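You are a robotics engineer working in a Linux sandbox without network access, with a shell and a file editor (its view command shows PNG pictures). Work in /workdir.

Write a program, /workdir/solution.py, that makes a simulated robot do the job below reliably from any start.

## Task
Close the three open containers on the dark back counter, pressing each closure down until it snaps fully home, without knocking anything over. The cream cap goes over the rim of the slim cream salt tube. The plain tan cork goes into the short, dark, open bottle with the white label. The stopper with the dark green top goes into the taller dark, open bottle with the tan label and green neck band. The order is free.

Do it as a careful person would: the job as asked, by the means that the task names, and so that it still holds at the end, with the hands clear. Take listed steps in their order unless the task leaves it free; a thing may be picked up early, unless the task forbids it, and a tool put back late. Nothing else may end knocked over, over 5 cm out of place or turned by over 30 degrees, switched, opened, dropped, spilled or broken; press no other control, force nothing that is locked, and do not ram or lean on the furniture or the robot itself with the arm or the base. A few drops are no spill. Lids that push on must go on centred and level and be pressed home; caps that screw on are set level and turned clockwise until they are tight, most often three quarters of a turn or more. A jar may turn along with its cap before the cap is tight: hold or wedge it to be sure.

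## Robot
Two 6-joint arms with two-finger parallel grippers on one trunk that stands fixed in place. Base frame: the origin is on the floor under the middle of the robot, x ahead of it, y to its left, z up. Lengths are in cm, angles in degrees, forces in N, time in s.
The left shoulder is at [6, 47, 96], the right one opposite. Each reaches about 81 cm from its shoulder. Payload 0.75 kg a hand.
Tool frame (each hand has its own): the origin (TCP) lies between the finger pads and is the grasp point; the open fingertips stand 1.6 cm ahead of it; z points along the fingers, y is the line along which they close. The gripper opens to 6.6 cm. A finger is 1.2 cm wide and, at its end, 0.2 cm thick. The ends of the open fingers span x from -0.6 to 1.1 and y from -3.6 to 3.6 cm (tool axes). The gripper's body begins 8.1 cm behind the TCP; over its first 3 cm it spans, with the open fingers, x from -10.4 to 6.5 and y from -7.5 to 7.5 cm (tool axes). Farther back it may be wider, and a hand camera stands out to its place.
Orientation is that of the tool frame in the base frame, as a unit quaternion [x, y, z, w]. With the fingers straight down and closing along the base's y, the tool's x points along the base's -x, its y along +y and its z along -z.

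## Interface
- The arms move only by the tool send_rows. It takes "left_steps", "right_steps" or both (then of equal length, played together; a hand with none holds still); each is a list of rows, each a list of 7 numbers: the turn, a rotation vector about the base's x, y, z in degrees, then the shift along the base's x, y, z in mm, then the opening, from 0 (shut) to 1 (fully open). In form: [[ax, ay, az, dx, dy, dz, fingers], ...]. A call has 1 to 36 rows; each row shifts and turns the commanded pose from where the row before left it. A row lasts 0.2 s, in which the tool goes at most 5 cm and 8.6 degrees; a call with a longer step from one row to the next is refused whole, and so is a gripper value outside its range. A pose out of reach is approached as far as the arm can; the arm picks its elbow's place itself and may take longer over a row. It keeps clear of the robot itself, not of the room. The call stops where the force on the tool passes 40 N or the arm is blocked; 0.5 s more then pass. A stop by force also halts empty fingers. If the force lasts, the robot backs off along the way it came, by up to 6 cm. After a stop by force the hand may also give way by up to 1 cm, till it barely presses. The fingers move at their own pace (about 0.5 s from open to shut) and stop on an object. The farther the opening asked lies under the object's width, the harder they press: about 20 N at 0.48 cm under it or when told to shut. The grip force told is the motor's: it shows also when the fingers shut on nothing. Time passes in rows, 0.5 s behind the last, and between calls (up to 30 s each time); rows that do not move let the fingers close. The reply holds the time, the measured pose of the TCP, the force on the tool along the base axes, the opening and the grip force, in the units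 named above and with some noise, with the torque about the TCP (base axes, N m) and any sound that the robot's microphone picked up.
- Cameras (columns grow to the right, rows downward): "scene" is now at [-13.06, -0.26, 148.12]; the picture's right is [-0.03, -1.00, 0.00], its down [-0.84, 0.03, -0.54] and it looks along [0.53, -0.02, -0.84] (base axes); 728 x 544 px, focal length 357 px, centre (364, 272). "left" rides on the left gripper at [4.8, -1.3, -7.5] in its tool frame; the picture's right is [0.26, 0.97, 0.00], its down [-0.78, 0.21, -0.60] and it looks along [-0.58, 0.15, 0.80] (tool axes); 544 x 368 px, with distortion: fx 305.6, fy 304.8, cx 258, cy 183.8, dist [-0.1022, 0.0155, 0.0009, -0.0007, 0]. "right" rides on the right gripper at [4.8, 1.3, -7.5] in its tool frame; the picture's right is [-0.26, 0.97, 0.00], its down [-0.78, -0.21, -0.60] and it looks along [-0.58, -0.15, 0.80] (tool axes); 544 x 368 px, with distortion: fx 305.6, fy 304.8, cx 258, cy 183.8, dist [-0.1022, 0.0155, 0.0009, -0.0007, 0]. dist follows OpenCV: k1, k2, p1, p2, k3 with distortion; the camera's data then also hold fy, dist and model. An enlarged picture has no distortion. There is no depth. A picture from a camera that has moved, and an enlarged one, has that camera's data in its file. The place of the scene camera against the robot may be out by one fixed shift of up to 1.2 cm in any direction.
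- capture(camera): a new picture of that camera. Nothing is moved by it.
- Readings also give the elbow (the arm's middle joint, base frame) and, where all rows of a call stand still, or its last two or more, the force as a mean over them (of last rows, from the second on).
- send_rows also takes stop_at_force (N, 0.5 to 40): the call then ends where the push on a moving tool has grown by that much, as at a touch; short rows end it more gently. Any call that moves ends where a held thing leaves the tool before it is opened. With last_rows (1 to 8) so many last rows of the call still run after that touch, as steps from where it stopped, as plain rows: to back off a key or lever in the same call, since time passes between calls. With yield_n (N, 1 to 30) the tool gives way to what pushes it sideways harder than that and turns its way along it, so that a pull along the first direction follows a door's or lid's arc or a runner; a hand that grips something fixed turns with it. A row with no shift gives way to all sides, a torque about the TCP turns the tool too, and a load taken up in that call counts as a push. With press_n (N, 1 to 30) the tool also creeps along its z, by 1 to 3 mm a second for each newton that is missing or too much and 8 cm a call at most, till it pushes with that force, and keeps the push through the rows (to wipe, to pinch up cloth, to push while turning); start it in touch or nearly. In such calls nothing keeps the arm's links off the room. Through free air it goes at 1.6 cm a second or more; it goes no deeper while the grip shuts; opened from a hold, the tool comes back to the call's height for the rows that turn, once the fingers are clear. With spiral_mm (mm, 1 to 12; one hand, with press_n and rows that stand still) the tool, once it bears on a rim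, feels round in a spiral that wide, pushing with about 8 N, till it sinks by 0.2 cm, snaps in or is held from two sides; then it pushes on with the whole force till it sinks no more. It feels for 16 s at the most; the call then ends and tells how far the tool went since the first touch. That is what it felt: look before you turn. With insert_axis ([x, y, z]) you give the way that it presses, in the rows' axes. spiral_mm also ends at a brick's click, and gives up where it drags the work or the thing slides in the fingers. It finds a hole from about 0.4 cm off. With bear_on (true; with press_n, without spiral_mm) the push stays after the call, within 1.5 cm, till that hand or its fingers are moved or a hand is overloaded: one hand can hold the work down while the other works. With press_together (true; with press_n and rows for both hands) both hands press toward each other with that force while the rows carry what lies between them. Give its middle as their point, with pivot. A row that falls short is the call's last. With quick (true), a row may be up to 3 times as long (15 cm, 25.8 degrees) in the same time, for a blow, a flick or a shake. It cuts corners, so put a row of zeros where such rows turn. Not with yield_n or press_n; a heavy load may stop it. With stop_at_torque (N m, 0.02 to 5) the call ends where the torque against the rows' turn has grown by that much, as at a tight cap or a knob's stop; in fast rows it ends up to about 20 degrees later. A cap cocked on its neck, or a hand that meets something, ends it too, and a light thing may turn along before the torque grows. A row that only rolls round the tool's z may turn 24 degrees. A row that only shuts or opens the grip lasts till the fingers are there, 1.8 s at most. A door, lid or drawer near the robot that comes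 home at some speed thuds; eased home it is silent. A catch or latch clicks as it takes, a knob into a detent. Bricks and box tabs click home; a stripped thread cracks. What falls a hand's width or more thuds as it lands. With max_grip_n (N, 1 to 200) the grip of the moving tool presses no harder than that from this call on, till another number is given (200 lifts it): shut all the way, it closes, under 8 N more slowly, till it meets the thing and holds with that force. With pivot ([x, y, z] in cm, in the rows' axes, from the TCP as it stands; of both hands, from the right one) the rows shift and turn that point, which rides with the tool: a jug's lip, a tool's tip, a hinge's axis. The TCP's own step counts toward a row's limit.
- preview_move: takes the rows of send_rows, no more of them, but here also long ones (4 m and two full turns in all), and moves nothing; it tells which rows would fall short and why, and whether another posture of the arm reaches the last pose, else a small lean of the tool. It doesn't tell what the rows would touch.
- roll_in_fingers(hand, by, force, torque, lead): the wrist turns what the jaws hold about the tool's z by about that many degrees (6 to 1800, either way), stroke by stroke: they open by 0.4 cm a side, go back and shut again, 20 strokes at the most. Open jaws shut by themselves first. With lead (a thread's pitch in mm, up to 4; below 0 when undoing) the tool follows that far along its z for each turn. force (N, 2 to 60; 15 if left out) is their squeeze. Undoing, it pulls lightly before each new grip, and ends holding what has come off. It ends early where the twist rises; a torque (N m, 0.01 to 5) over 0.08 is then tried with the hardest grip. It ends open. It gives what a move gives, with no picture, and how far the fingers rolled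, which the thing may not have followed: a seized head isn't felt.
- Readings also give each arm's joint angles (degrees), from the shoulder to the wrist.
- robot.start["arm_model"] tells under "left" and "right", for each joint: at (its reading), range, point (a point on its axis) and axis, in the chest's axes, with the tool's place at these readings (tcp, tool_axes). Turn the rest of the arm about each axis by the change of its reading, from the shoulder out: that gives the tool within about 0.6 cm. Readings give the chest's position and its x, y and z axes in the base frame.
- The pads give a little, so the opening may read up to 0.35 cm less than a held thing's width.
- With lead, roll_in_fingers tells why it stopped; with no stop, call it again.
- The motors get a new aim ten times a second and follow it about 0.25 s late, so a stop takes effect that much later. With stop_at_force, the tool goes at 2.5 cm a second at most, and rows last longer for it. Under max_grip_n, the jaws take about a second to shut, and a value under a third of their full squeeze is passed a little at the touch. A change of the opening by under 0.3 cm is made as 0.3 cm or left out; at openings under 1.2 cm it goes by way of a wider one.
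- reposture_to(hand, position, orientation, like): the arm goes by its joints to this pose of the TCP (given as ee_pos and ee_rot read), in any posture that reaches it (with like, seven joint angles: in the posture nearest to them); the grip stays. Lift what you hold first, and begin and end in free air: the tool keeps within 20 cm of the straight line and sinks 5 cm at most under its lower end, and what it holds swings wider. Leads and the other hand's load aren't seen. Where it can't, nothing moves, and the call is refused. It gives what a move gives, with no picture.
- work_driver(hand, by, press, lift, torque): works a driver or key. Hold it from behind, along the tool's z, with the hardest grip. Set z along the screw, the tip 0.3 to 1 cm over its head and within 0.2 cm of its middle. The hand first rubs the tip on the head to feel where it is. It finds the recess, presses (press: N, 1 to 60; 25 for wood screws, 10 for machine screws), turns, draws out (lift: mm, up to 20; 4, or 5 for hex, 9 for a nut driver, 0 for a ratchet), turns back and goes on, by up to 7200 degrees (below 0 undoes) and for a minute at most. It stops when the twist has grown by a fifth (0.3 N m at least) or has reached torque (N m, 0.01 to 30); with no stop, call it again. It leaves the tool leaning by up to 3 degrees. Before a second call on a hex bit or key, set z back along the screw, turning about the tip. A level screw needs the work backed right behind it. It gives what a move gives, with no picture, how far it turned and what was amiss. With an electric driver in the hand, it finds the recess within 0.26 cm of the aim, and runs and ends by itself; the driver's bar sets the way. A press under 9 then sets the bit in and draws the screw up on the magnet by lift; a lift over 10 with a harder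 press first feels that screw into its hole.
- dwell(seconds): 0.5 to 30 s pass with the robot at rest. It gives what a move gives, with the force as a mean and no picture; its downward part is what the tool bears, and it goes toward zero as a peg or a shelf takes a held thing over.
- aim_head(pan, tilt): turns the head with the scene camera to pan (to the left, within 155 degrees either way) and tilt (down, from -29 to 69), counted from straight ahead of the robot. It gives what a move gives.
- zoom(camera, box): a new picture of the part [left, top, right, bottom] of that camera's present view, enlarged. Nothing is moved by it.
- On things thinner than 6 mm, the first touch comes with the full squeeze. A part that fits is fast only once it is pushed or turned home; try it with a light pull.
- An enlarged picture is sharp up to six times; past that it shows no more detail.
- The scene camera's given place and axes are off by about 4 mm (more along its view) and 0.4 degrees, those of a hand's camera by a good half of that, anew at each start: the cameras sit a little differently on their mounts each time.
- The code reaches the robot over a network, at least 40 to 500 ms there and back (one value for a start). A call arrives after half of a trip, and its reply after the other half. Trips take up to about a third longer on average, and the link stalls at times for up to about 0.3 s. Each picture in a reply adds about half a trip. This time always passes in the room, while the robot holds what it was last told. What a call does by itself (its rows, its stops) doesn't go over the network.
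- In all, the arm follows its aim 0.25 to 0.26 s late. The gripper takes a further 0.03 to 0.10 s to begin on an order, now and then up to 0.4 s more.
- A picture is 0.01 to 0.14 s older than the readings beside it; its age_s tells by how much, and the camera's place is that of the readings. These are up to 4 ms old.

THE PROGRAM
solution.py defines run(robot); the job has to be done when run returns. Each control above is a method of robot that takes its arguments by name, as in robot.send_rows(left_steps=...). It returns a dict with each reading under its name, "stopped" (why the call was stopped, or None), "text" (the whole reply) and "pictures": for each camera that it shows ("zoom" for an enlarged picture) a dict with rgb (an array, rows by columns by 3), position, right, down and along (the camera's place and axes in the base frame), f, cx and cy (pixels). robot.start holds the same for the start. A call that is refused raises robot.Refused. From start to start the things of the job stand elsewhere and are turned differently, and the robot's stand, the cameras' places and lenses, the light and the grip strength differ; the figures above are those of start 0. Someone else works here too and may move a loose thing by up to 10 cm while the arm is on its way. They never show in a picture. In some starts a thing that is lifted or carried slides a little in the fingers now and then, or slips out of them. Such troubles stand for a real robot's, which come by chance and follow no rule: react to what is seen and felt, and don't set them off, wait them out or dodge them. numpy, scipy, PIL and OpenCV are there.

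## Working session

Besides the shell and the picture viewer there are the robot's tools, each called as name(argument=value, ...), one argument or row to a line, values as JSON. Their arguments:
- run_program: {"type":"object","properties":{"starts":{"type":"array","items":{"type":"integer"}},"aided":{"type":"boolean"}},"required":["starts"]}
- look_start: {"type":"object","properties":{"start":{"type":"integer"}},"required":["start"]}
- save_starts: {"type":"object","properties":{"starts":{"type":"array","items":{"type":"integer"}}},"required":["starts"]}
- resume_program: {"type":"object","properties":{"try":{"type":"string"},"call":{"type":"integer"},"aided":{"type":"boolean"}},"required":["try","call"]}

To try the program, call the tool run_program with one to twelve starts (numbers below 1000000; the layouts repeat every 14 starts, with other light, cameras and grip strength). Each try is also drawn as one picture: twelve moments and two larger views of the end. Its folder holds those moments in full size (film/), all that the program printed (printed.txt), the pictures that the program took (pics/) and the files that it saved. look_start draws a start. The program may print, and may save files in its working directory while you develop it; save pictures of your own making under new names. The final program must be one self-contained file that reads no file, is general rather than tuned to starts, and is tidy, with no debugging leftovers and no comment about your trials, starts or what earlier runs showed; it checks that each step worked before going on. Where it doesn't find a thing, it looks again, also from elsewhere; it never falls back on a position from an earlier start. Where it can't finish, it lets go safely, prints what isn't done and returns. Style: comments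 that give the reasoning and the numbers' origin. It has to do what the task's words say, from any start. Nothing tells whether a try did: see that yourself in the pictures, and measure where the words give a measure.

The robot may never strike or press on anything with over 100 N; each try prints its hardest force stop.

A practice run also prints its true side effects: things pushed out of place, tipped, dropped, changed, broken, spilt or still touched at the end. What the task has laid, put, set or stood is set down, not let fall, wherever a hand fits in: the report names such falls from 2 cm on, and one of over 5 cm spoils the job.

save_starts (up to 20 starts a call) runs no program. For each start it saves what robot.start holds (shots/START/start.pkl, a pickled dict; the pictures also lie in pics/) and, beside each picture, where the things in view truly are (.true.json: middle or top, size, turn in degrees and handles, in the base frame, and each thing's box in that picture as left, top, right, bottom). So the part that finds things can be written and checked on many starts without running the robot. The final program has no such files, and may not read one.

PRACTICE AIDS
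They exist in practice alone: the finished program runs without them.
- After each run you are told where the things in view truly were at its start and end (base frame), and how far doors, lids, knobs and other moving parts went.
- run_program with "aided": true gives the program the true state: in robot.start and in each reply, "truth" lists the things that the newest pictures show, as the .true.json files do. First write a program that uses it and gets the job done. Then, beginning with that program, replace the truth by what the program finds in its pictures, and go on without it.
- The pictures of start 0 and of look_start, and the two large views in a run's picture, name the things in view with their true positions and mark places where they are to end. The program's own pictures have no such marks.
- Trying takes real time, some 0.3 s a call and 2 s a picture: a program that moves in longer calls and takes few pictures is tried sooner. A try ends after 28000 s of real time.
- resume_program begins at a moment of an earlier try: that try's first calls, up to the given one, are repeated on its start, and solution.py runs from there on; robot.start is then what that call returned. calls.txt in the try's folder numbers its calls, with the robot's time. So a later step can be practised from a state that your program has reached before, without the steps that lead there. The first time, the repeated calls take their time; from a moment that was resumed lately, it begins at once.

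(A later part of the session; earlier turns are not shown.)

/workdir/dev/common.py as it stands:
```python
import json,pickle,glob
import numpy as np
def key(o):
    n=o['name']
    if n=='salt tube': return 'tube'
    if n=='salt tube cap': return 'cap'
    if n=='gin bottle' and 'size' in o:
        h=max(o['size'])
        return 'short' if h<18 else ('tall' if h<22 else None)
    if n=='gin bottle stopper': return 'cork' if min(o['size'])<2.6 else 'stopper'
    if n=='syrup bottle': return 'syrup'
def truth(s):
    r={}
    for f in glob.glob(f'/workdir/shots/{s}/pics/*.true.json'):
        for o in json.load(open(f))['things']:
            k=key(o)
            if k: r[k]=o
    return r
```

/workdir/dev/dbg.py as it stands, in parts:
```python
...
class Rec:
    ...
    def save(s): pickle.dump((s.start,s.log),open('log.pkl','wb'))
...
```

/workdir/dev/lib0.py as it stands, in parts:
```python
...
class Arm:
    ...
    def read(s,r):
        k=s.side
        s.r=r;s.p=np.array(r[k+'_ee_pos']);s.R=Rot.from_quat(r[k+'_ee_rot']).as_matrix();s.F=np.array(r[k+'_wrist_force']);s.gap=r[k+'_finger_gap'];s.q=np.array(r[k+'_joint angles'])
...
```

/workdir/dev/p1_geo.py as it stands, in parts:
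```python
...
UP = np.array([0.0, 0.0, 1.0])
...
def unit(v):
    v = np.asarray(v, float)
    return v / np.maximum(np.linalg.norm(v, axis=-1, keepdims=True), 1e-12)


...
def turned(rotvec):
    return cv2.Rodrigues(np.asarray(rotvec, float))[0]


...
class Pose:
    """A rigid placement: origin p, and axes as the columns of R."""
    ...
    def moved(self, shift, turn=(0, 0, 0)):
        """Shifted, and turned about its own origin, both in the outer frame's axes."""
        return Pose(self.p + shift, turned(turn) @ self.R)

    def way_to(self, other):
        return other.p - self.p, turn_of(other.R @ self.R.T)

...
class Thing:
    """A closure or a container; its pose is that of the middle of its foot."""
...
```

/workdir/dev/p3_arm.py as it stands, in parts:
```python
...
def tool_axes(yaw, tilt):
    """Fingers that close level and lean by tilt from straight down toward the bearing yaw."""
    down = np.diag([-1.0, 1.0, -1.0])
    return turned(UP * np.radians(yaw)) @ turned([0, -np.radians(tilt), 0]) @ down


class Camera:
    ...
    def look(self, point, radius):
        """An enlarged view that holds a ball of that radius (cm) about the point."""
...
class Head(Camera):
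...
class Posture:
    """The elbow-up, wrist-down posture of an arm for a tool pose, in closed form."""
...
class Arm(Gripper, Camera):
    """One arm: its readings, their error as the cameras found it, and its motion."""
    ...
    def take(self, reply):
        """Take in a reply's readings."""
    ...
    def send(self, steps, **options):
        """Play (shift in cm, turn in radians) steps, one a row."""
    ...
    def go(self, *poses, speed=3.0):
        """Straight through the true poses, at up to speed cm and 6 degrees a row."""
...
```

View /workdir/dev/m.png

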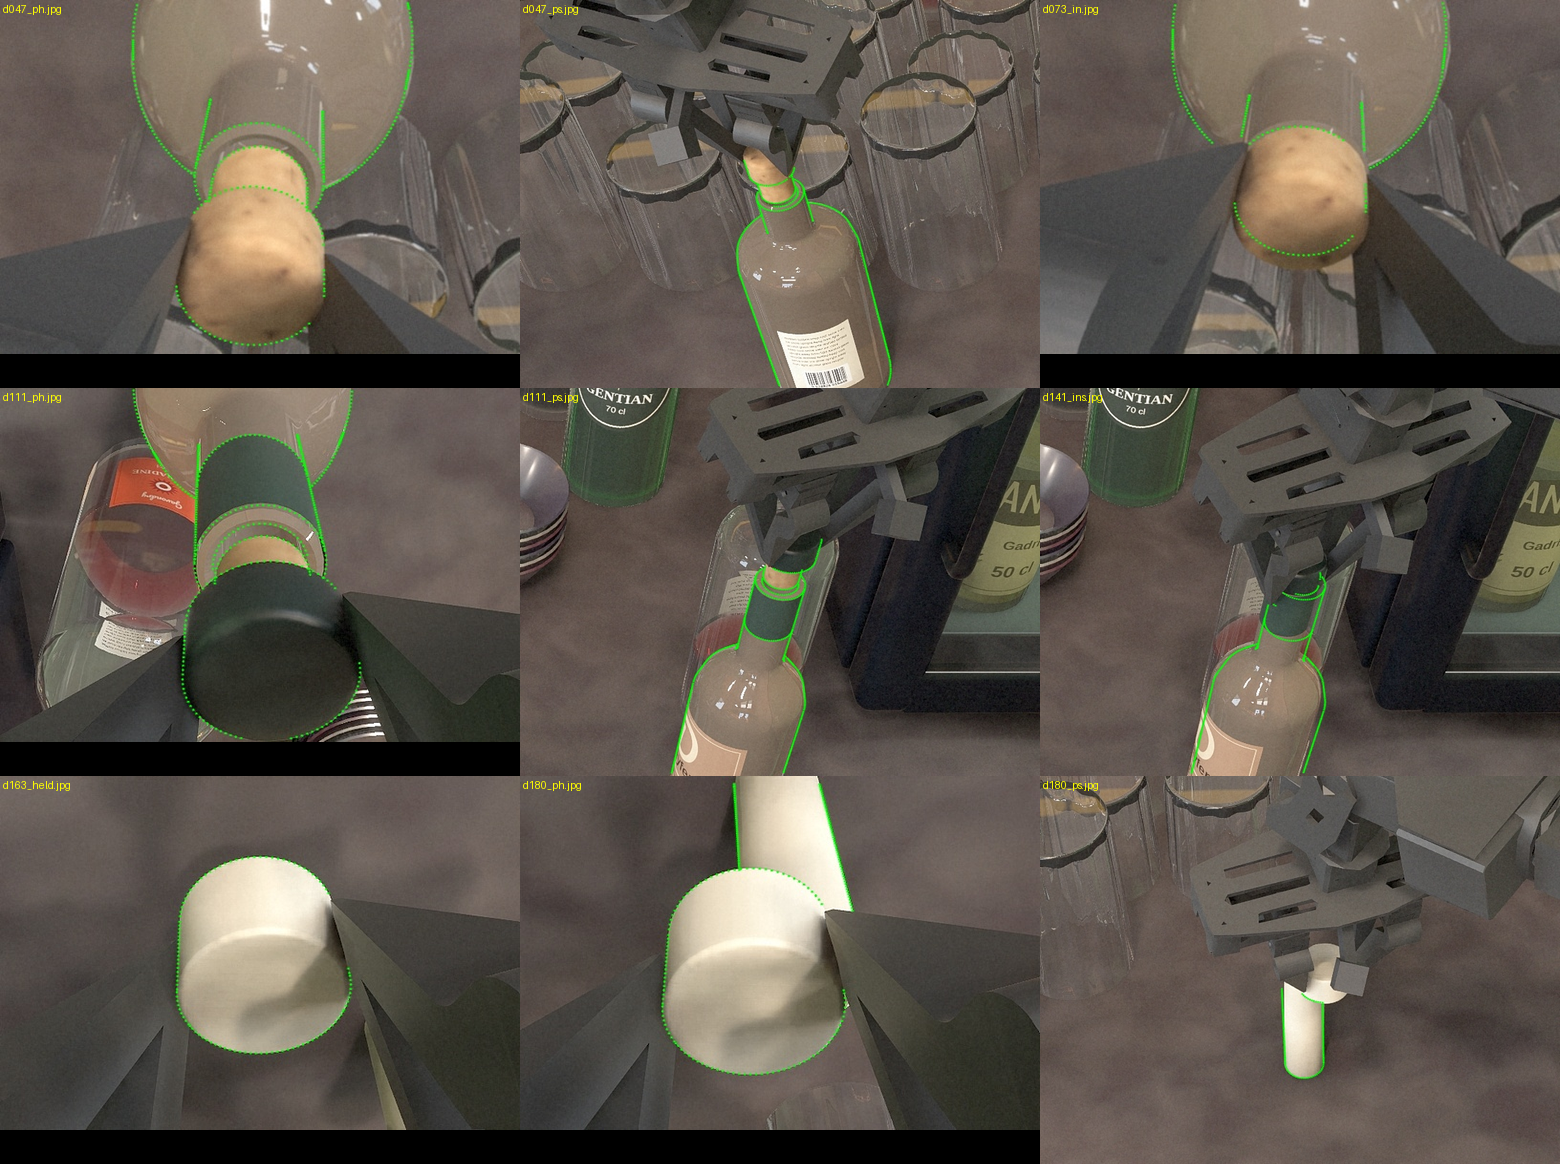

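```bash
cd /workdir && cat > dev/jl.py <<'E'
import sys;sys.path.insert(0,'/workdir/dev')
from dv import *
def fk(m,q):
    R=np.eye(3);p=np.zeros(3);J=[]
    for i in (0,1,3,4,5,6):
        a=R@unit(m['axis'][i]);c=R@np.array(m['point'][i])+p
        T=turned(a*np.radians(q[len(J)]-m['at'][i]));J.append((a,c))
        R=T@R;p=T@(p-c)+c
    t=R@np.array(m['tcp'])+p
    return Pose(t+[.01,.01,95.99],R@Rotation.from_matrix(np.array(m['tool_axes']).T).as_matrix()),np.array([np.r_[np.cross(a,t-c),a] for a,c in J]).T
def ik(m,P,q):
    q=np.array(q,float)
    for _ in range(8):
        X,J=fk(m,q);q+=np.degrees(np.linalg.solve(J,np.concatenate(X.way_to(P))))
    return q,J
def rd(r,n): return Pose(r[n+'_ee_pos'],Rotation.from_quat(r[n+'_ee_rot']).as_matrix())
def table(run,n):
    st,log=pickle.load(open(f'/workdir/runs/{run}/log.pkl','rb'))
    m=st['arm_model'][n];C=rd(st,n);out=[]
    for i,(f,kw,r) in enumerate(log):
        if f=='send_rows' and n+'_steps' in kw:
            for row in kw[n+'_steps']: C=C.moved(np.array(row[3:6])/10,np.radians(row[:3]))
            q0=np.delete(r[n+'_joint angles'],2);q,J=ik(m,rd(r,n),q0);qc,_=ik(m,C,q0)
            tau=J.T@np.r_[np.array(r[n+'_wrist_force'])/100,r[n+'_wrist_torque']]
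            out.append((i+1,q,qc,tau,r))
    return out
if __name__=='__main__':
    T=table(sys.argv[1],sys.argv[2]);a,b=int(sys.argv[3]),int(sys.argv[4])
    for p,c in zip(T,T[1:]):
        if a<=c[0]<=b: print(c[0],'dc',c[2]-p[2],'dq',c[1]-p[1],'lead',c[2]-c[1],'tau',-c[3])
E
python3 dev/jl.py 007_start0 left 34 64; python3 dev/jl.py 007_start0 right 101 122
```

```text
34 dc [-0.36  2.03  1.45  0.84 -2.   -0.86] dq [-0.43  0.03  0.95  0.77 -1.9  -0.93] lead [ 0.44  0.48  0.19 -1.02 -0.48  1.17] tau [-0.47  2.39  3.29 -0.13  1.1   0.04]
35 dc [ 0.16  0.16  0.48 -0.   -0.25  0.25] dq [-0.    0.06  0.4   0.37 -0.32 -0.18] lead [ 0.6   0.58  0.28 -1.39 -0.41  1.61] tau [-0.4   2.33  2.14 -0.08  0.53  0.03]
36 dc [-0.19  0.   -0.   -0.    0.42  0.  ] dq [-0.03 -0.03  0.11  0.15 -0.03  0.12] lead [ 0.44  0.61  0.16 -1.55  0.04  1.48] tau [-0.39  2.42  2.89 -0.3   1.23 -0.05]
37 dc [-0.07  0.   -0.   -0.    0.21  0.  ] dq [-0.11  0.06  0.12 -0.07  0.33  0.17] lead [ 0.48  0.55  0.04 -1.48 -0.09  1.31] tau [-0.48  1.58  1.87 -0.2   0.9  -0.01]
38 dc [ 0.19  0.   -0.   -0.   -0.49 -0.  ] dq [-0.   -0.03  0.04 -0.03 -0.11 -0.1 ] lead [ 0.67  0.58 -0.01 -1.45 -0.46  1.42] tau [ 0.49  2.19  2.76  0.09  0.81 -0.03]
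39 dc [ 0.09  0.    0.   -0.   -0.34 -0.  ] dq [-0.    0.04 -0.06  0.    0.02 -0.  ] lead [ 0.77  0.54  0.05 -1.45 -0.83  1.42] tau [ 0.05  1.59  0.46 -0.07 -0.51 -0.05]
40 dc [ 0.09  0.   -0.   -0.   -0.28 -0.  ] dq [ 0.05 -0.13  0.2   0.01 -0.7   0.01] lead [ 0.81  0.67 -0.15 -1.46 -0.4   1.41] tau [ 0.35  1.91  1.14 -0.02 -0.16 -0.02]
41 dc [0.04 0.   0.   0.   0.25 0.  ] dq [ 0.09  0.08 -0.15 -0.11  0.21  0.15] lead [ 0.76  0.59  0.   -1.35 -0.37  1.25] tau [ 0.68  1.42  0.27  0.11 -0.13 -0.07]
42 dc [-0.01  0.    0.   -0.    0.23  0.  ] dq [-0.01  0.   -0.    0.02  0.01 -0.13] lead [ 0.76  0.59  0.   -1.37 -0.14  1.39] tau [-0.03  1.    0.52 -0.11  0.17 -0.04]
43 dc [-0.01  0.    0.   -0.    0.23  0.  ] dq [-0.05  0.01  0.02  0.08  0.44 -0.08] lead [ 0.79  0.58 -0.02 -1.45 -0.35  1.46] tau [-0.32  0.7  -0.03 -0.18 -0.07 -0.03]
44 dc [ 0.01  0.    0.    0.   -0.33 -0.  ] dq [ 0.12  0.01  0.08 -0.25  0.1   0.25] lead [ 0.69  0.57 -0.1  -1.2  -0.78  1.21] tau [ 0.23  0.46 -1.32  0.01 -1.23 -0.03]
45 dc [-0.   0.   0.   0.  -0.6 -0. ] dq [-0.08  0.03 -0.04  0.19 -0.29 -0.19] lead [ 0.76  0.54 -0.06 -1.39 -1.09  1.4 ] tau [ 0.45  0.21 -2.53  0.1  -2.02 -0.03]
48 dc [-0.    0.    0.    0.   -0.23 -0.  ] dq [ 0.04 -0.05  0.08 -0.32 -0.66  0.3 ] lead [ 0.72  0.59 -0.13 -1.06 -0.65  1.1 ] tau [ 0.19  0.8  -0.63 -0.03 -0.97 -0.02]
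49 dc [ 0.18  0.   -0.    0.    0.45  0.  ] dq [ 0.08  0.07 -0.05  0.06  0.1  -0.17] lead [ 0.81  0.53 -0.08 -1.12 -0.31  1.28] tau [0.46 1.92 2.42 0.25 0.89 0.05]
50 dc [-0.18  0.   -0.   -0.    0.4   0.  ] dq [-0.03 -0.   -0.    0.04  0.37 -0.16] lead [ 0.66  0.53 -0.08 -1.17 -0.28  1.44] tau [ 0.46  0.85  0.05  0.12 -0.09 -0.02]
51 dc [ 0.   0.4 -0.  -0.   0.   0. ] dq [ 0.01 -0.    0.04 -0.   -0.04  0.01] lead [ 0.65  0.93 -0.12 -1.17 -0.24  1.43] tau [ 0.02  2.63  3.   -0.05  0.79  0.  ]
52 dc [ 0.    0.25 -0.   -0.    0.    0.  ] dq [ 0.06  0.1  -0.01 -0.07  0.16  0.21] lead [ 0.59  1.08 -0.12 -1.1  -0.39  1.22] tau [ 0.07  2.66  2.19 -0.04  0.58 -0.01]
53 dc [ 0.    0.25 -0.   -0.    0.    0.  ] dq [-0.05  0.29  0.01  0.11 -0.07 -0.09] lead [ 0.64  1.05 -0.13 -1.21 -0.32  1.31] tau [ 0.28  2.54  1.84  0.04  0.15 -0.01]
54 dc [ 0.    0.29 -0.   -0.    0.    0.  ] dq [ 0.    0.01  0.01  0.   -0.02 -0.  ] lead [ 0.64  1.33 -0.14 -1.21 -0.31  1.31] tau [ 0.29  2.41 -0.53  0.03 -1.48 -0.01]
55 dc [ 0.    0.25 -0.   -0.    0.    0.  ] dq [ 0.01 -0.    0.05 -0.05 -0.17  0.01] lead [ 0.63  1.59 -0.19 -1.16 -0.14  1.3 ] tau [ 0.11  3.79  1.28  0.21 -0.78  0.12]
56 dc [ 0.    0.25 -0.   -0.    0.    0.  ] dq [-0.01  0.02 -0.02  0.    0.01 -0.01] lead [ 0.64  1.82 -0.17 -1.17 -0.15  1.3 ] tau [-0.26  4.41  1.82  0.05 -0.71  0.06]
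57 dc [ 0.    0.25 -0.   -0.    0.    0.  ] dq [-0.06  0.16 -0.16  0.02 -0.   -0.07] lead [ 0.7   1.91 -0.01 -1.19 -0.14  1.38] tau [-0.14  3.34 -0.82  0.   -1.61  0.03]
58 dc [ 0.    0.25 -0.   -0.    0.    0.  ] dq [ 0.02  0.09  0.07 -0.03 -0.26 -0.08] lead [ 0.68  2.07 -0.08 -1.15  0.12  1.46] tau [ 0.03  4.47  1.06  0.1  -1.22  0.06]
59 dc [ 0.    0.25 -0.   -0.    0.    0.  ] dq [-0.01  0.82 -0.09 -0.06  0.14  0.14] lead [ 0.69  1.5   0.01 -1.1  -0.02  1.32] tau [ 0.09  4.17  2.27 -0.02 -0.02 -0.01]
60 dc [ 0.    0.85 -0.01 -0.    0.    0.  ] dq [-0.07  0.03  0.07  0.1  -0.24 -0.12] lead [ 0.75  2.32 -0.08 -1.2   0.22  1.44] tau [-0.45  4.58  0.88  0.08 -1.02  0.12]
61 dc [ 0.    0.25 -0.   -0.    0.    0.  ] dq [-0.02  0.15 -0.13 -0.06  0.13 -0.1 ] lead [ 0.78  2.42  0.05 -1.14  0.09  1.54] tau [-0.1   6.03  2.08  0.01 -0.99  0.05]
62 dc [ 0.    0.25 -0.   -0.    0.    0.  ] dq [ 0.08  0.04  0.17 -0.12 -0.42  0.13] lead [ 0.7   2.64 -0.12 -1.03  0.51  1.42] tau [-0.06  5.81  1.88  0.07 -0.72  0.08]
63 dc [ 0.    0.25 -0.   -0.    0.    0.  ] dq [ 0.05  1.26 -0.23 -0.03  0.58  0.1 ] lead [ 0.64  1.63  0.11 -1.   -0.07  1.32] tau [0.02 4.23 2.67 0.14 0.49 0.13]
64 dc [ 0.    1.31 -0.03 -0.    0.01  0.  ] dq [-0.01  0.1  -0.    0.05  0.01 -0.04] lead [ 0.65  2.84  0.08 -1.05 -0.07  1.36] tau [-0.4   6.56  0.04 -0.12 -2.19  0.05]
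101 dc [ 0.46 -1.16  3.26 -0.82 -3.91  1.04] dq [ 0.02 -0.95  3.02 -0.3  -3.75  0.73] lead [ 0.67 -1.38  0.41 -1.26 -0.76  1.15] tau [ 0.35  0.97  6.1   0.19  3.73 -0.04]
102 dc [ 0.09  0.   -0.    0.    0.3   0.  ] dq [ 0.15 -0.12  0.5  -0.14 -0.32 -0.01] lead [ 0.6  -1.26 -0.09 -1.12 -0.14  1.15] tau [ 0.13  0.6   6.13  0.13  3.9  -0.03]
103 dc [ 0.21 -0.31 -0.17 -0.48 -0.3   0.21] dq [ 0.14 -0.09  0.23 -0.28 -0.28  0.35] lead [ 0.67 -1.48 -0.49 -1.32 -0.16  1.01] tau [ 0.37 -2.92 -0.8   0.01  0.72  0.  ]
104 dc [ 0.01 -0.12 -0.27 -0.09  0.18 -0.15] dq [ 0.14 -0.34 -0.04 -0.29  0.11  0.08] lead [ 0.54 -1.26 -0.72 -1.12 -0.1   0.78] tau [ 0.14 -2.24  0.27 -0.09  0.96 -0.04]
105 dc [-0.08  0.    0.    0.   -0.48  0.  ] dq [ 0.01 -0.06 -0.03 -0.01 -0.53 -0.21] lead [ 0.45 -1.2  -0.68 -1.11 -0.04  1.  ] tau [ 0.38 -2.71 -0.94  0.02  0.63 -0.03]
106 dc [-0.14  1.86 -0.28  0.24  0.58  0.02] dq [ 0.03 -0.01 -0.07 -0.03  0.36  0.16] lead [ 0.28  0.67 -0.89 -0.84  0.18  0.86] tau [-0.51 -1.32 -4.23 -0.2  -2.2   0.09]
107 dc [-0.17  0.29 -0.12  0.23  0.21 -0.17] dq [-0.14 -0.04  0.1   0.15 -0.12 -0.18] lead [ 0.25  1.   -1.12 -0.76  0.51  0.87] tau [-0.18 -1.05 -4.85 -0.08 -2.79  0.04]
108 dc [-0.03  0.33 -0.22  0.09  0.33  0.15] dq [-0.07  0.27 -0.13  0.25  0.38  0.09] lead [ 0.29  1.06 -1.21 -0.93  0.46  0.93] tau [-0.14 -0.92 -4.69 -0.07 -2.75  0.07]
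109 dc [-0.08  0.    0.    0.   -0.35 -0.  ] dq [-0.08  0.37 -0.41  0.13  0.24 -0.13] lead [ 0.3   0.69 -0.8  -1.06 -0.13  1.07] tau [ 0.35 -2.01 -6.17  0.06 -3.32  0.05]
112 dc [ 0.01  0.    0.   -0.    0.35  0.  ] dq [-0.05  0.06 -0.13  0.02  0.06 -0.06] lead [ 0.36  0.63 -0.67 -1.07  0.16  1.13] tau [-0.5   0.39 -1.11 -0.11 -0.96  0.05]
113 dc [ 0.11  0.   -0.    0.    0.26  0.  ] dq [ 0.02  0.01 -0.02 -0.02  0.01  0.14] lead [ 0.45  0.62 -0.66 -1.05  0.41  0.99] tau [ 0.18 -0.44 -2.4   0.11 -1.33  0.05]
114 dc [ 0.04  0.   -0.    0.    0.28  0.  ] dq [ 0.   -0.07  0.11 -0.02  0.74  0.  ] lead [ 0.49  0.69 -0.77 -1.04 -0.05  0.99] tau [ 0.31 -2.08 -6.15 -0.07 -3.29 -0.02]
115 dc [ 0.05  0.    0.   -0.   -0.75 -0.  ] dq [-0.07 -0.06  0.05  0.14 -0.57 -0.11] lead [ 0.61  0.74 -0.82 -1.18 -0.22  1.1 ] tau [ 0.34  0.03 -2.15 -0.01 -1.88 -0.01]
116 dc [ 0.05  0.    0.   -0.   -0.15 -0.  ] dq [ 0.02 -0.04  0.07 -0.06 -0.14  0.05] lead [ 0.64  0.78 -0.89 -1.12 -0.24  1.05] tau [ 0.45 -1.28 -5.14 -0.05 -3.35  0.  ]
117 dc [ 0.05  0.    0.   -0.   -0.09 -0.  ] dq [ 0.07  0.11 -0.06 -0.02 -0.04  0.08] lead [ 0.62  0.67 -0.83 -1.09 -0.29  0.97] tau [ 0.51 -1.95 -5.85 -0.08 -3.53 -0.01]
118 dc [ 0.    0.65 -0.01  0.    0.   -0.  ] dq [ 0.01  0.38 -0.06 -0.01 -0.32  0.03] lead [ 0.61  0.94 -0.78 -1.08  0.03  0.94] tau [ 0.36 -0.26 -3.38  0.11 -2.32 -0.  ]
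119 dc [ 0.    0.37 -0.    0.    0.   -0.  ] dq [ 0.01  0.05 -0.08 -0.    0.02  0.01] lead [ 0.6   1.26 -0.7  -1.08  0.    0.93] tau [ 0.12  0.79 -2.5   0.04 -2.5   0.06]
120 dc [ 0.    0.25 -0.    0.    0.   -0.  ] dq [-0.    0.2  -0.31  0.    0.11 -0.01] lead [ 0.61  1.31 -0.39 -1.08 -0.1   0.94] tau [ 0.27  0.94 -3.56 -0.06 -2.76 -0.02]
121 dc [ 0.    0.25 -0.    0.    0.   -0.  ] dq [0. 0. 0. 0. 0. 0.] lead [ 0.61  1.56 -0.4  -1.08 -0.1   0.94] tau [ 0.54  2.43 -1.59  0.1  -2.35  0.  ]
122 dc [ 0.    0.25 -0.    0.    0.   -0.  ] dq [ 0.02  0.    0.08 -0.06 -0.44  0.06] lead [ 0.58  1.81 -0.47 -1.03  0.33  0.88] tau [ 0.69  4.4   0.96  0.17 -1.08 -0.03]
```

```bash
cd /workdir && python3 - <<'E'
import pickle
st,log=pickle.load(open('runs/007_start0/log.pkl','rb'))
for i in (45,109):
    n,kw,r=log[i];print(n,kw,{k:v for k,v in r['pictures']['zoom'].items() if k!='rgb'},[k for k in r])
for i in range(33,52):
    n,kw,r=log[i]
    if n=='send_rows': print(i+1,r['t'],r['left_joint angles'],r['left_ee_pos'],r['left_wrist_force'],r['left_wrist_torque'])
E
cat dev/e3.py | head -50
```

```text
zoom {'camera': 'left', 'box': [137.32805742558133, 8.859208468343681, 387.8200974723638, 178.3097061470495]} {'position': array([ 39.46,  24.69, 100.5 ]), 'right': array([ 0.0629,  0.9872, -0.1465]), 'down': array([0.6515, 0.0705, 0.7553]), 'along': array([ 0.756 , -0.1429, -0.6388]), 'f': 628.4, 'cx': 261.3, 'cy': 382.1, 'age_s': 0.053} ['stopped', 'text', '2.06 times; it has an f, cx and cy of its own', 'truth', 'pictures']
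zoom {'camera': 'right', 'box': [122.03726079711026, 1.4975350229416762, 379.7660403408133, 175.8434741260349]} {'position': array([ 39.27, -22.34, 105.  ]), 'right': array([-0.1133,  0.9916,  0.0619]), 'down': array([0.6241, 0.0226, 0.781 ]), 'along': array([ 0.7731,  0.1271, -0.6214]), 'f': 608.0, 'cx': 287.0, 'cy': 386.7, 'age_s': 0.027} ['stopped', 'text', '1.99 times; it has an f, cx and cy of its own', 'truth', 'pictures']
34 42.6 [30.0, 13.6, 0.0, 95.3, 1.5, 55.3, 11.5] [46.22, 23.32, 94.85] [4.6, -3.8, 5.7] [0.22, 0.26, -0.03]
35 43.6 [29.9, 13.6, 0.0, 95.7, 1.9, 54.9, 11.3] [46.09, 23.28, 94.6] [1.0, -1.6, 5.1] [0.12, 0.01, 0.0]
36 44.6 [29.9, 13.6, 0.0, 95.8, 2.0, 55.0, 11.5] [46.04, 23.29, 94.56] [2.8, -2.7, 4.5] [-0.23, -0.18, 0.03]
37 45.5 [29.8, 13.6, 0.0, 96.1, 2.0, 55.1, 11.5] [45.94, 23.47, 94.41] [1.4, -2.1, 2.6] [-0.15, -0.3, 0.03]
38 46.5 [29.8, 13.6, 0.0, 96.1, 2.0, 55.1, 11.4] [45.96, 23.47, 94.42] [4.4, -1.4, 5.3] [0.14, 0.31, 0.01]
39 47.5 [29.8, 13.6, 0.0, 96.1, 2.0, 55.0, 11.4] [45.98, 23.46, 94.42] [-1.8, 1.1, 4.2] [0.12, 0.31, 0.03]
40 48.5 [29.8, 13.6, 0.0, 96.1, 2.0, 54.6, 11.5] [46.08, 23.36, 94.47] [-0.1, 1.0, 4.8] [0.03, 0.34, -0.03]
41 49.4 [29.9, 13.6, 0.0, 96.1, 1.9, 54.6, 11.6] [46.06, 23.32, 94.47] [-1.9, 2.7, 2.5] [-0.24, -0.21, 0.05]
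42 50.4 [29.9, 13.6, 0.0, 96.1, 1.9, 54.6, 11.5] [46.06, 23.32, 94.47] [-0.9, 0.4, 1.6] [-0.21, -0.19, 0.02]
43 51.4 [29.9, 13.6, 0.0, 96.1, 1.9, 55.0, 11.5] [45.93, 23.41, 94.41] [-2.3, 0.5, 0.9] [-0.21, -0.25, 0.02]
44 52.5 [29.9, 13.7, 0.0, 96.1, 1.9, 55.2, 11.5] [45.85, 23.43, 94.34] [-4.6, 3.3, 1.7] [0.04, 0.25, 0.0]
45 53.4 [29.9, 13.7, 0.0, 96.1, 1.8, 54.9, 11.5] [45.96, 23.38, 94.37] [-7.4, 5.5, 1.5] [0.09, 0.34, 0.0]
48 55.4 [30.0, 13.7, 0.0, 96.1, 1.5, 54.3, 11.7] [46.15, 23.34, 94.43] [-3.2, 2.4, 2.6] [0.07, 0.36, -0.02]
49 56.3 [30.0, 13.7, 0.0, 96.1, 1.7, 54.3, 11.5] [46.1, 23.27, 94.4] [3.7, -1.0, 4.1] [0.12, -0.01, -0.02]
50 57.3 [30.0, 13.7, 0.0, 96.1, 1.7, 54.8, 11.5] [46.0, 23.34, 94.37] [-1.5, 2.0, 1.3] [-0.17, -0.23, 0.02]
51 58.3 [30.0, 13.7, 0.0, 96.1, 1.7, 54.7, 11.5] [45.99, 23.34, 94.35] [3.7, -2.1, 6.3] [0.16, 0.33, -0.02]
52 59.2 [30.0, 13.8, 0.0, 96.1, 1.7, 54.8, 11.5] [45.93, 23.34, 94.26] [0.8, -0.3, 5.4] [-0.1, -0.1, 0.0]
def run(robot):
    robot=Rec(robot)
    L=Arm(robot,'left');Rr=Arm(robot,'right')
    robot.aim_head(pan=0,tilt=50)
    Rr.go([20,-32,108],toolR(45,30))
    L.go([20,32,108],toolR(-45,30))
    r=robot.capture(camera='scene');p=r['pictures']['scene'];print(list(tru(r)));T=tru(robot.start)
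    zoomat(robot,'scene',p,[40,0,80],2)
    for k,o in T.items(): zoomat(robot,'scene',p,o['centre'],6)
    c=np.array(T['cap']['centre'])
    for A,sg in((L,1),(Rr,-1)):
        for d,yaw,tilt in [([-15,25,30],-50,10),([-12,15,27],-50,0),([-12,5,27],-20,0),([-3,10,27],-80,-10),([-14,0,25],10,10),([-10,0,17],-10,10),([-10,0,10],-15,25),([-8,0,6],-10,30)]:
            A.go(c+np.array(d)*[1,sg,1],toolR(yaw*sg,tilt),still=2,pr=False)
            q=robot.capture(camera=A.side)['pictures'][A.side]
            if d[2] in(30,25,6):
                for k,o in T.items():
                    X=np.array(o['centre']);
                    if k in('short','tall'): X[2]=o['foot_top_z'][1]-3
                    if unit(X-q['position'])@q['along']>0.75: zoomat(robot,A.side,q,X,3 if d[2]>10 else 2)
        A.go(c+[-12,0,30]);A.go([20,32*sg,108],toolR(-45*sg,30))
    robot.save()
```

```bash
cd /workdir && cat > dev/e6.py <<'E'
def run2(robot):
    head=Head(robot);L=Arm(robot,'left');A=L
    th={k:Thing(k,Pose([*o['centre'][:2],74])) for k,o in robot.T.items()}
    b=th['short'];Z=(np.zeros(3),np.zeros(3))
    A.go(Pose(b.top+UP*9,tool_axes(-25,15)),Pose(b.top+UP*6,tool_axes(-25,15)))
    def pr(tag):
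        r=A.reply;print(tag,robot.n,r['t'],np.delete(r['left_joint angles'],2),A.read.p-p0,A.force,r['left_wrist_torque'])
    p0=A.read.p
    for i in range(3): A.send([Z]);pr('zero')
    for i in range(2): A.reply=robot.dwell(seconds=3);A.take(A.reply);pr('dwell')
    def jstep(dq):
        t=Posture(A.shoulder,A.command).jacobian@np.radians(dq);return (t[:3],t[3:])
    for j,d in((4,.1),(0,.05),(2,.12),(1,.25),(3,.1)):
        for sg in [1]*9+[-1]*14+[1]*5:
            A.send([jstep(np.eye(6)[j]*d*sg),Z,Z]);pr(f'j{j} {sg:+d}')
            if j in(4,0) : A.look(b.top,4)
E
cat dev/p1_geo.py dev/p2_vis.py dev/p3_arm.py dev/dbg.py dev/e6.py > solution.py
```

```text
(no output)
```

run_program(
  starts=[0],
  aided=true,
)

```text
start 0: the program crashed; ended at 0 s after 0 calls; force stops 0; side effects: none; picture: runs/008_start0/film.png
truly, at the start (base frame, cm): salt tube middle [47.9, 2.4, 78.4], turned 42.0 degrees; gin bottle middle [46.2, 23.2, 82.1], turned 103.0 degrees; gin bottle middle [45.9, -21.1, 84.5], turned -171.0 degrees; gin bottle stopper middle [41.0, 6.0, 75.5], turned -90.0 degrees; syrup bottle cap middle [56.0, -24.0, 94.6], turned -98.0 degrees; salt tube cap middle [43.0, -2.0, 75.0], turned -90.0 degrees; gin bottle stopper middle [42.0, -10.0, 75.5], turned -90.0 degrees; tall ribbed glass middle [57.0, 17.6, 80.2], turned -46.0 degrees; ribbed glass middle [57.0, 26.0, 78.4], turned -57.0 degrees; syrup bottle middle [56.0, -24.0, 84.6], turned -98.0 degrees
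truly, at the end (base frame, cm): salt tube middle [47.9, 2.4, 78.4], turned 42.0 degrees; gin bottle middle [46.2, 23.2, 82.1], turned 103.0 degrees; gin bottle middle [45.9, -21.1, 84.5], turned -171.0 degrees; gin bottle stopper middle [41.0, 6.0, 75.5], turned -90.0 degrees; syrup bottle cap middle [56.0, -24.0, 94.6], turned -98.0 degrees; salt tube cap middle [43.0, -2.0, 75.0], turned -90.0 degrees; gin bottle stopper middle [42.0, -10.0, 75.5], turned -90.0 degrees; tall ribbed glass middle [57.0, 17.6, 80.2], turned -46.0 degrees; ribbed glass middle [57.0, 26.0, 78.4], turned -57.0 degrees; syrup bottle middle [56.0, -24.0, 84.6], turned -98.0 degrees
Traceback (most recent call last):
KeyError: 'run'
```

```bash
cd /workdir && cat >> dev/dbg.py <<'E'
def run(robot):
    robot=Rec(robot)
    try: run2(robot)
    finally: robot.save()
E
cat dev/p1_geo.py dev/p2_vis.py dev/p3_arm.py dev/dbg.py dev/e6.py > solution.py
```

```text
(no output)
```

run_program(
  starts=[0],
  aided=true,
)

```text
start 0: the program ran to its end; ended at 227 s after 202 calls; force stops 0; side effects: none; picture: runs/009_start0/film.png
truly, at the start (base frame, cm): salt tube middle [47.9, 2.4, 78.4], turned 42.0 degrees; gin bottle middle [46.2, 23.2, 82.1], turned 103.0 degrees; gin bottle middle [45.9, -21.1, 84.5], turned -171.0 degrees; gin bottle stopper middle [41.0, 6.0, 75.5], turned -90.0 degrees; syrup bottle cap middle [56.0, -24.0, 94.6], turned -98.0 degrees; salt tube cap middle [43.0, -2.0, 75.0], turned -90.0 degrees; gin bottle stopper middle [42.0, -10.0, 75.5], turned -90.0 degrees; tall ribbed glass middle [57.0, 17.6, 80.2], turned -46.0 degrees; ribbed glass middle [57.0, 26.0, 78.4], turned -57.0 degrees; syrup bottle middle [56.0,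 -24.0, 84.6], turned -98.0 degrees
truly, at the end (base frame, cm): 
] [0.02, 0.23, 0.03]
j3 +1 180 197.2 [30.9 13.7 92.8 -0.8 59.5  5.9] [-0.04  0.21 -1.04] [ 4.92 -2.69  1.83] [0.1, 0.26, 0.01]
j3 +1 181 198.6 [30.9 13.7 92.8 -0.9 59.5  5.9] [-0.02  0.25 -1.04] [-1.39  0.58 -1.62] [-0.16, -0.1, 0.0]
j3 +1 182 199.9 [30.9 13.7 92.8 -0.9 59.5  5.9] [-0.02  0.25 -1.04] [-0.4  -0.24 -0.65] [0.02, 0.13, 0.01]
j3 +1 183 201.3 [30.9 13.7 92.8 -0.9 59.5  5.9] [ 0.    0.26 -1.04] [ 2.05 -2.25  0.75] [0.03, 0.18, 0.09]
j3 -1 184 202.6 [30.9 13.7 92.8 -0.9 59.5  5.9] [ 0.    0.26 -1.04] [ 2.36 -2.34  0.96] [0.04, 0.17, 0.06]
j3 -1 185 204.0 [30.9 13.7 92.8 -0.9 59.5  5.9] [ 0.    0.26 -1.04] [ 2.03 -2.12  0.65] [0.04, 0.2, 0.05]
j3 -1 186 205.4 [30.9 13.7 92.8 -0.9 59.5  5.9] [-0.01  0.26 -1.04] [-2.49  0.8  -2.41] [-0.17, -0.09, 0.05]
j3 -1 187 206.8 [30.9 13.7 92.8 -0.9 59.5  5.9] [ 0.    0.26 -1.04] [ 1.58 -1.41 -0.97] [-0.15, -0.04, 0.05]
j3 -1 188 208.1 [30.9 13.7 92.8 -0.9 59.5  5.9] [ 0.    0.26 -1.04] [ 2.66 -1.89 -0.71] [-0.13, -0.01, 0.03]
j3 -1 189 209.5 [30.9 13.7 92.8 -1.  59.5  5.9] [ 0.01  0.27 -1.04] [-0.01  0.62 -1.78] [-0.16, -0.11, -0.04]
j3 -1 190 210.9 [30.9 13.7 92.8 -0.6 59.6  5.8] [-0.07  0.19 -1.06] [-0.2  -0.44 -2.27] [-0.1, -0.32, 0.03]
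j3 -1 191 212.3 [30.9 13.7 92.8 -0.6 59.6  5.8] [-0.07  0.19 -1.06] [-0.62 -0.61 -2.1 ] [-0.08, -0.3, -0.01]
j3 -1 192 213.6 [30.9 13.7 92.8 -0.6 59.6  5.8] [-0.08  0.19 -1.06] [-2.54  1.39 -3.39] [-0.11, -0.28, -0.03]
j3 -1 193 215.0 [30.9 13.7 92.8 -0.6 59.6  5.8] [-0.08  0.19 -1.06] [-2.89  1.92 -3.46] [-0.11, -0.3, 0.0]
j3 -1 194 216.4 [30.9 13.7 92.8 -0.6 59.6  5.8] [-0.08  0.19 -1.06] [-2.78  1.58 -2.83] [-0.13, -0.33, 0.0]
j3 -1 195 217.8 [30.9 13.7 92.8 -0.6 59.6  5.8] [-0.08  0.19 -1.06] [-2.58  1.39 -3.26] [-0.14, -0.32, -0.02]
j3 -1 196 219.1 [30.9 13.7 92.8 -0.4 59.7  6. ] [-0.15  0.15 -1.06] [-1.12  0.79 -1.63] [0.23, 0.3, 0.01]
j3 -1 197 220.5 [30.9 13.7 92.8 -0.4 59.7  6. ] [-0.15  0.15 -1.05] [ 3.24 -1.65  0.82] [0.26, 0.22, -0.03]
j3 +1 198 221.9 [30.9 13.7 92.8 -0.4 59.7  6. ] [-0.15  0.15 -1.05] [ 3.39 -1.74  0.6 ] [0.25, 0.27, -0.02]
j3 +1 199 223.2 [30.9 13.7 92.8 -0.3 59.7  5.9] [-0.16  0.14 -1.06] [-0.75 -0.36 -0.91] [0.19, 0.15, 0.01]
j3 +1 200 224.6 [30.9 13.7 92.8 -0.3 59.7  5.9] [-0.16  0.14 -1.06] [-1.18 -0.24 -0.78] [0.19, 0.19, 0.03]
j3 +1 201 225.9 [30.9 13.7 92.8 -0.3 59.7  5.9] [-0.16  0.14 -1.06] [-0.94  0.02 -0.84] [0.23, 0.17, 0.0]
j3 +1 202 227.3 [30.9 13.7 92.8 -0.3 59.7  5.9] [-0.16  0.14 -1.06] [-1.24 -0.48 -0.46] [0.19, 0.17, -0.02]
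```

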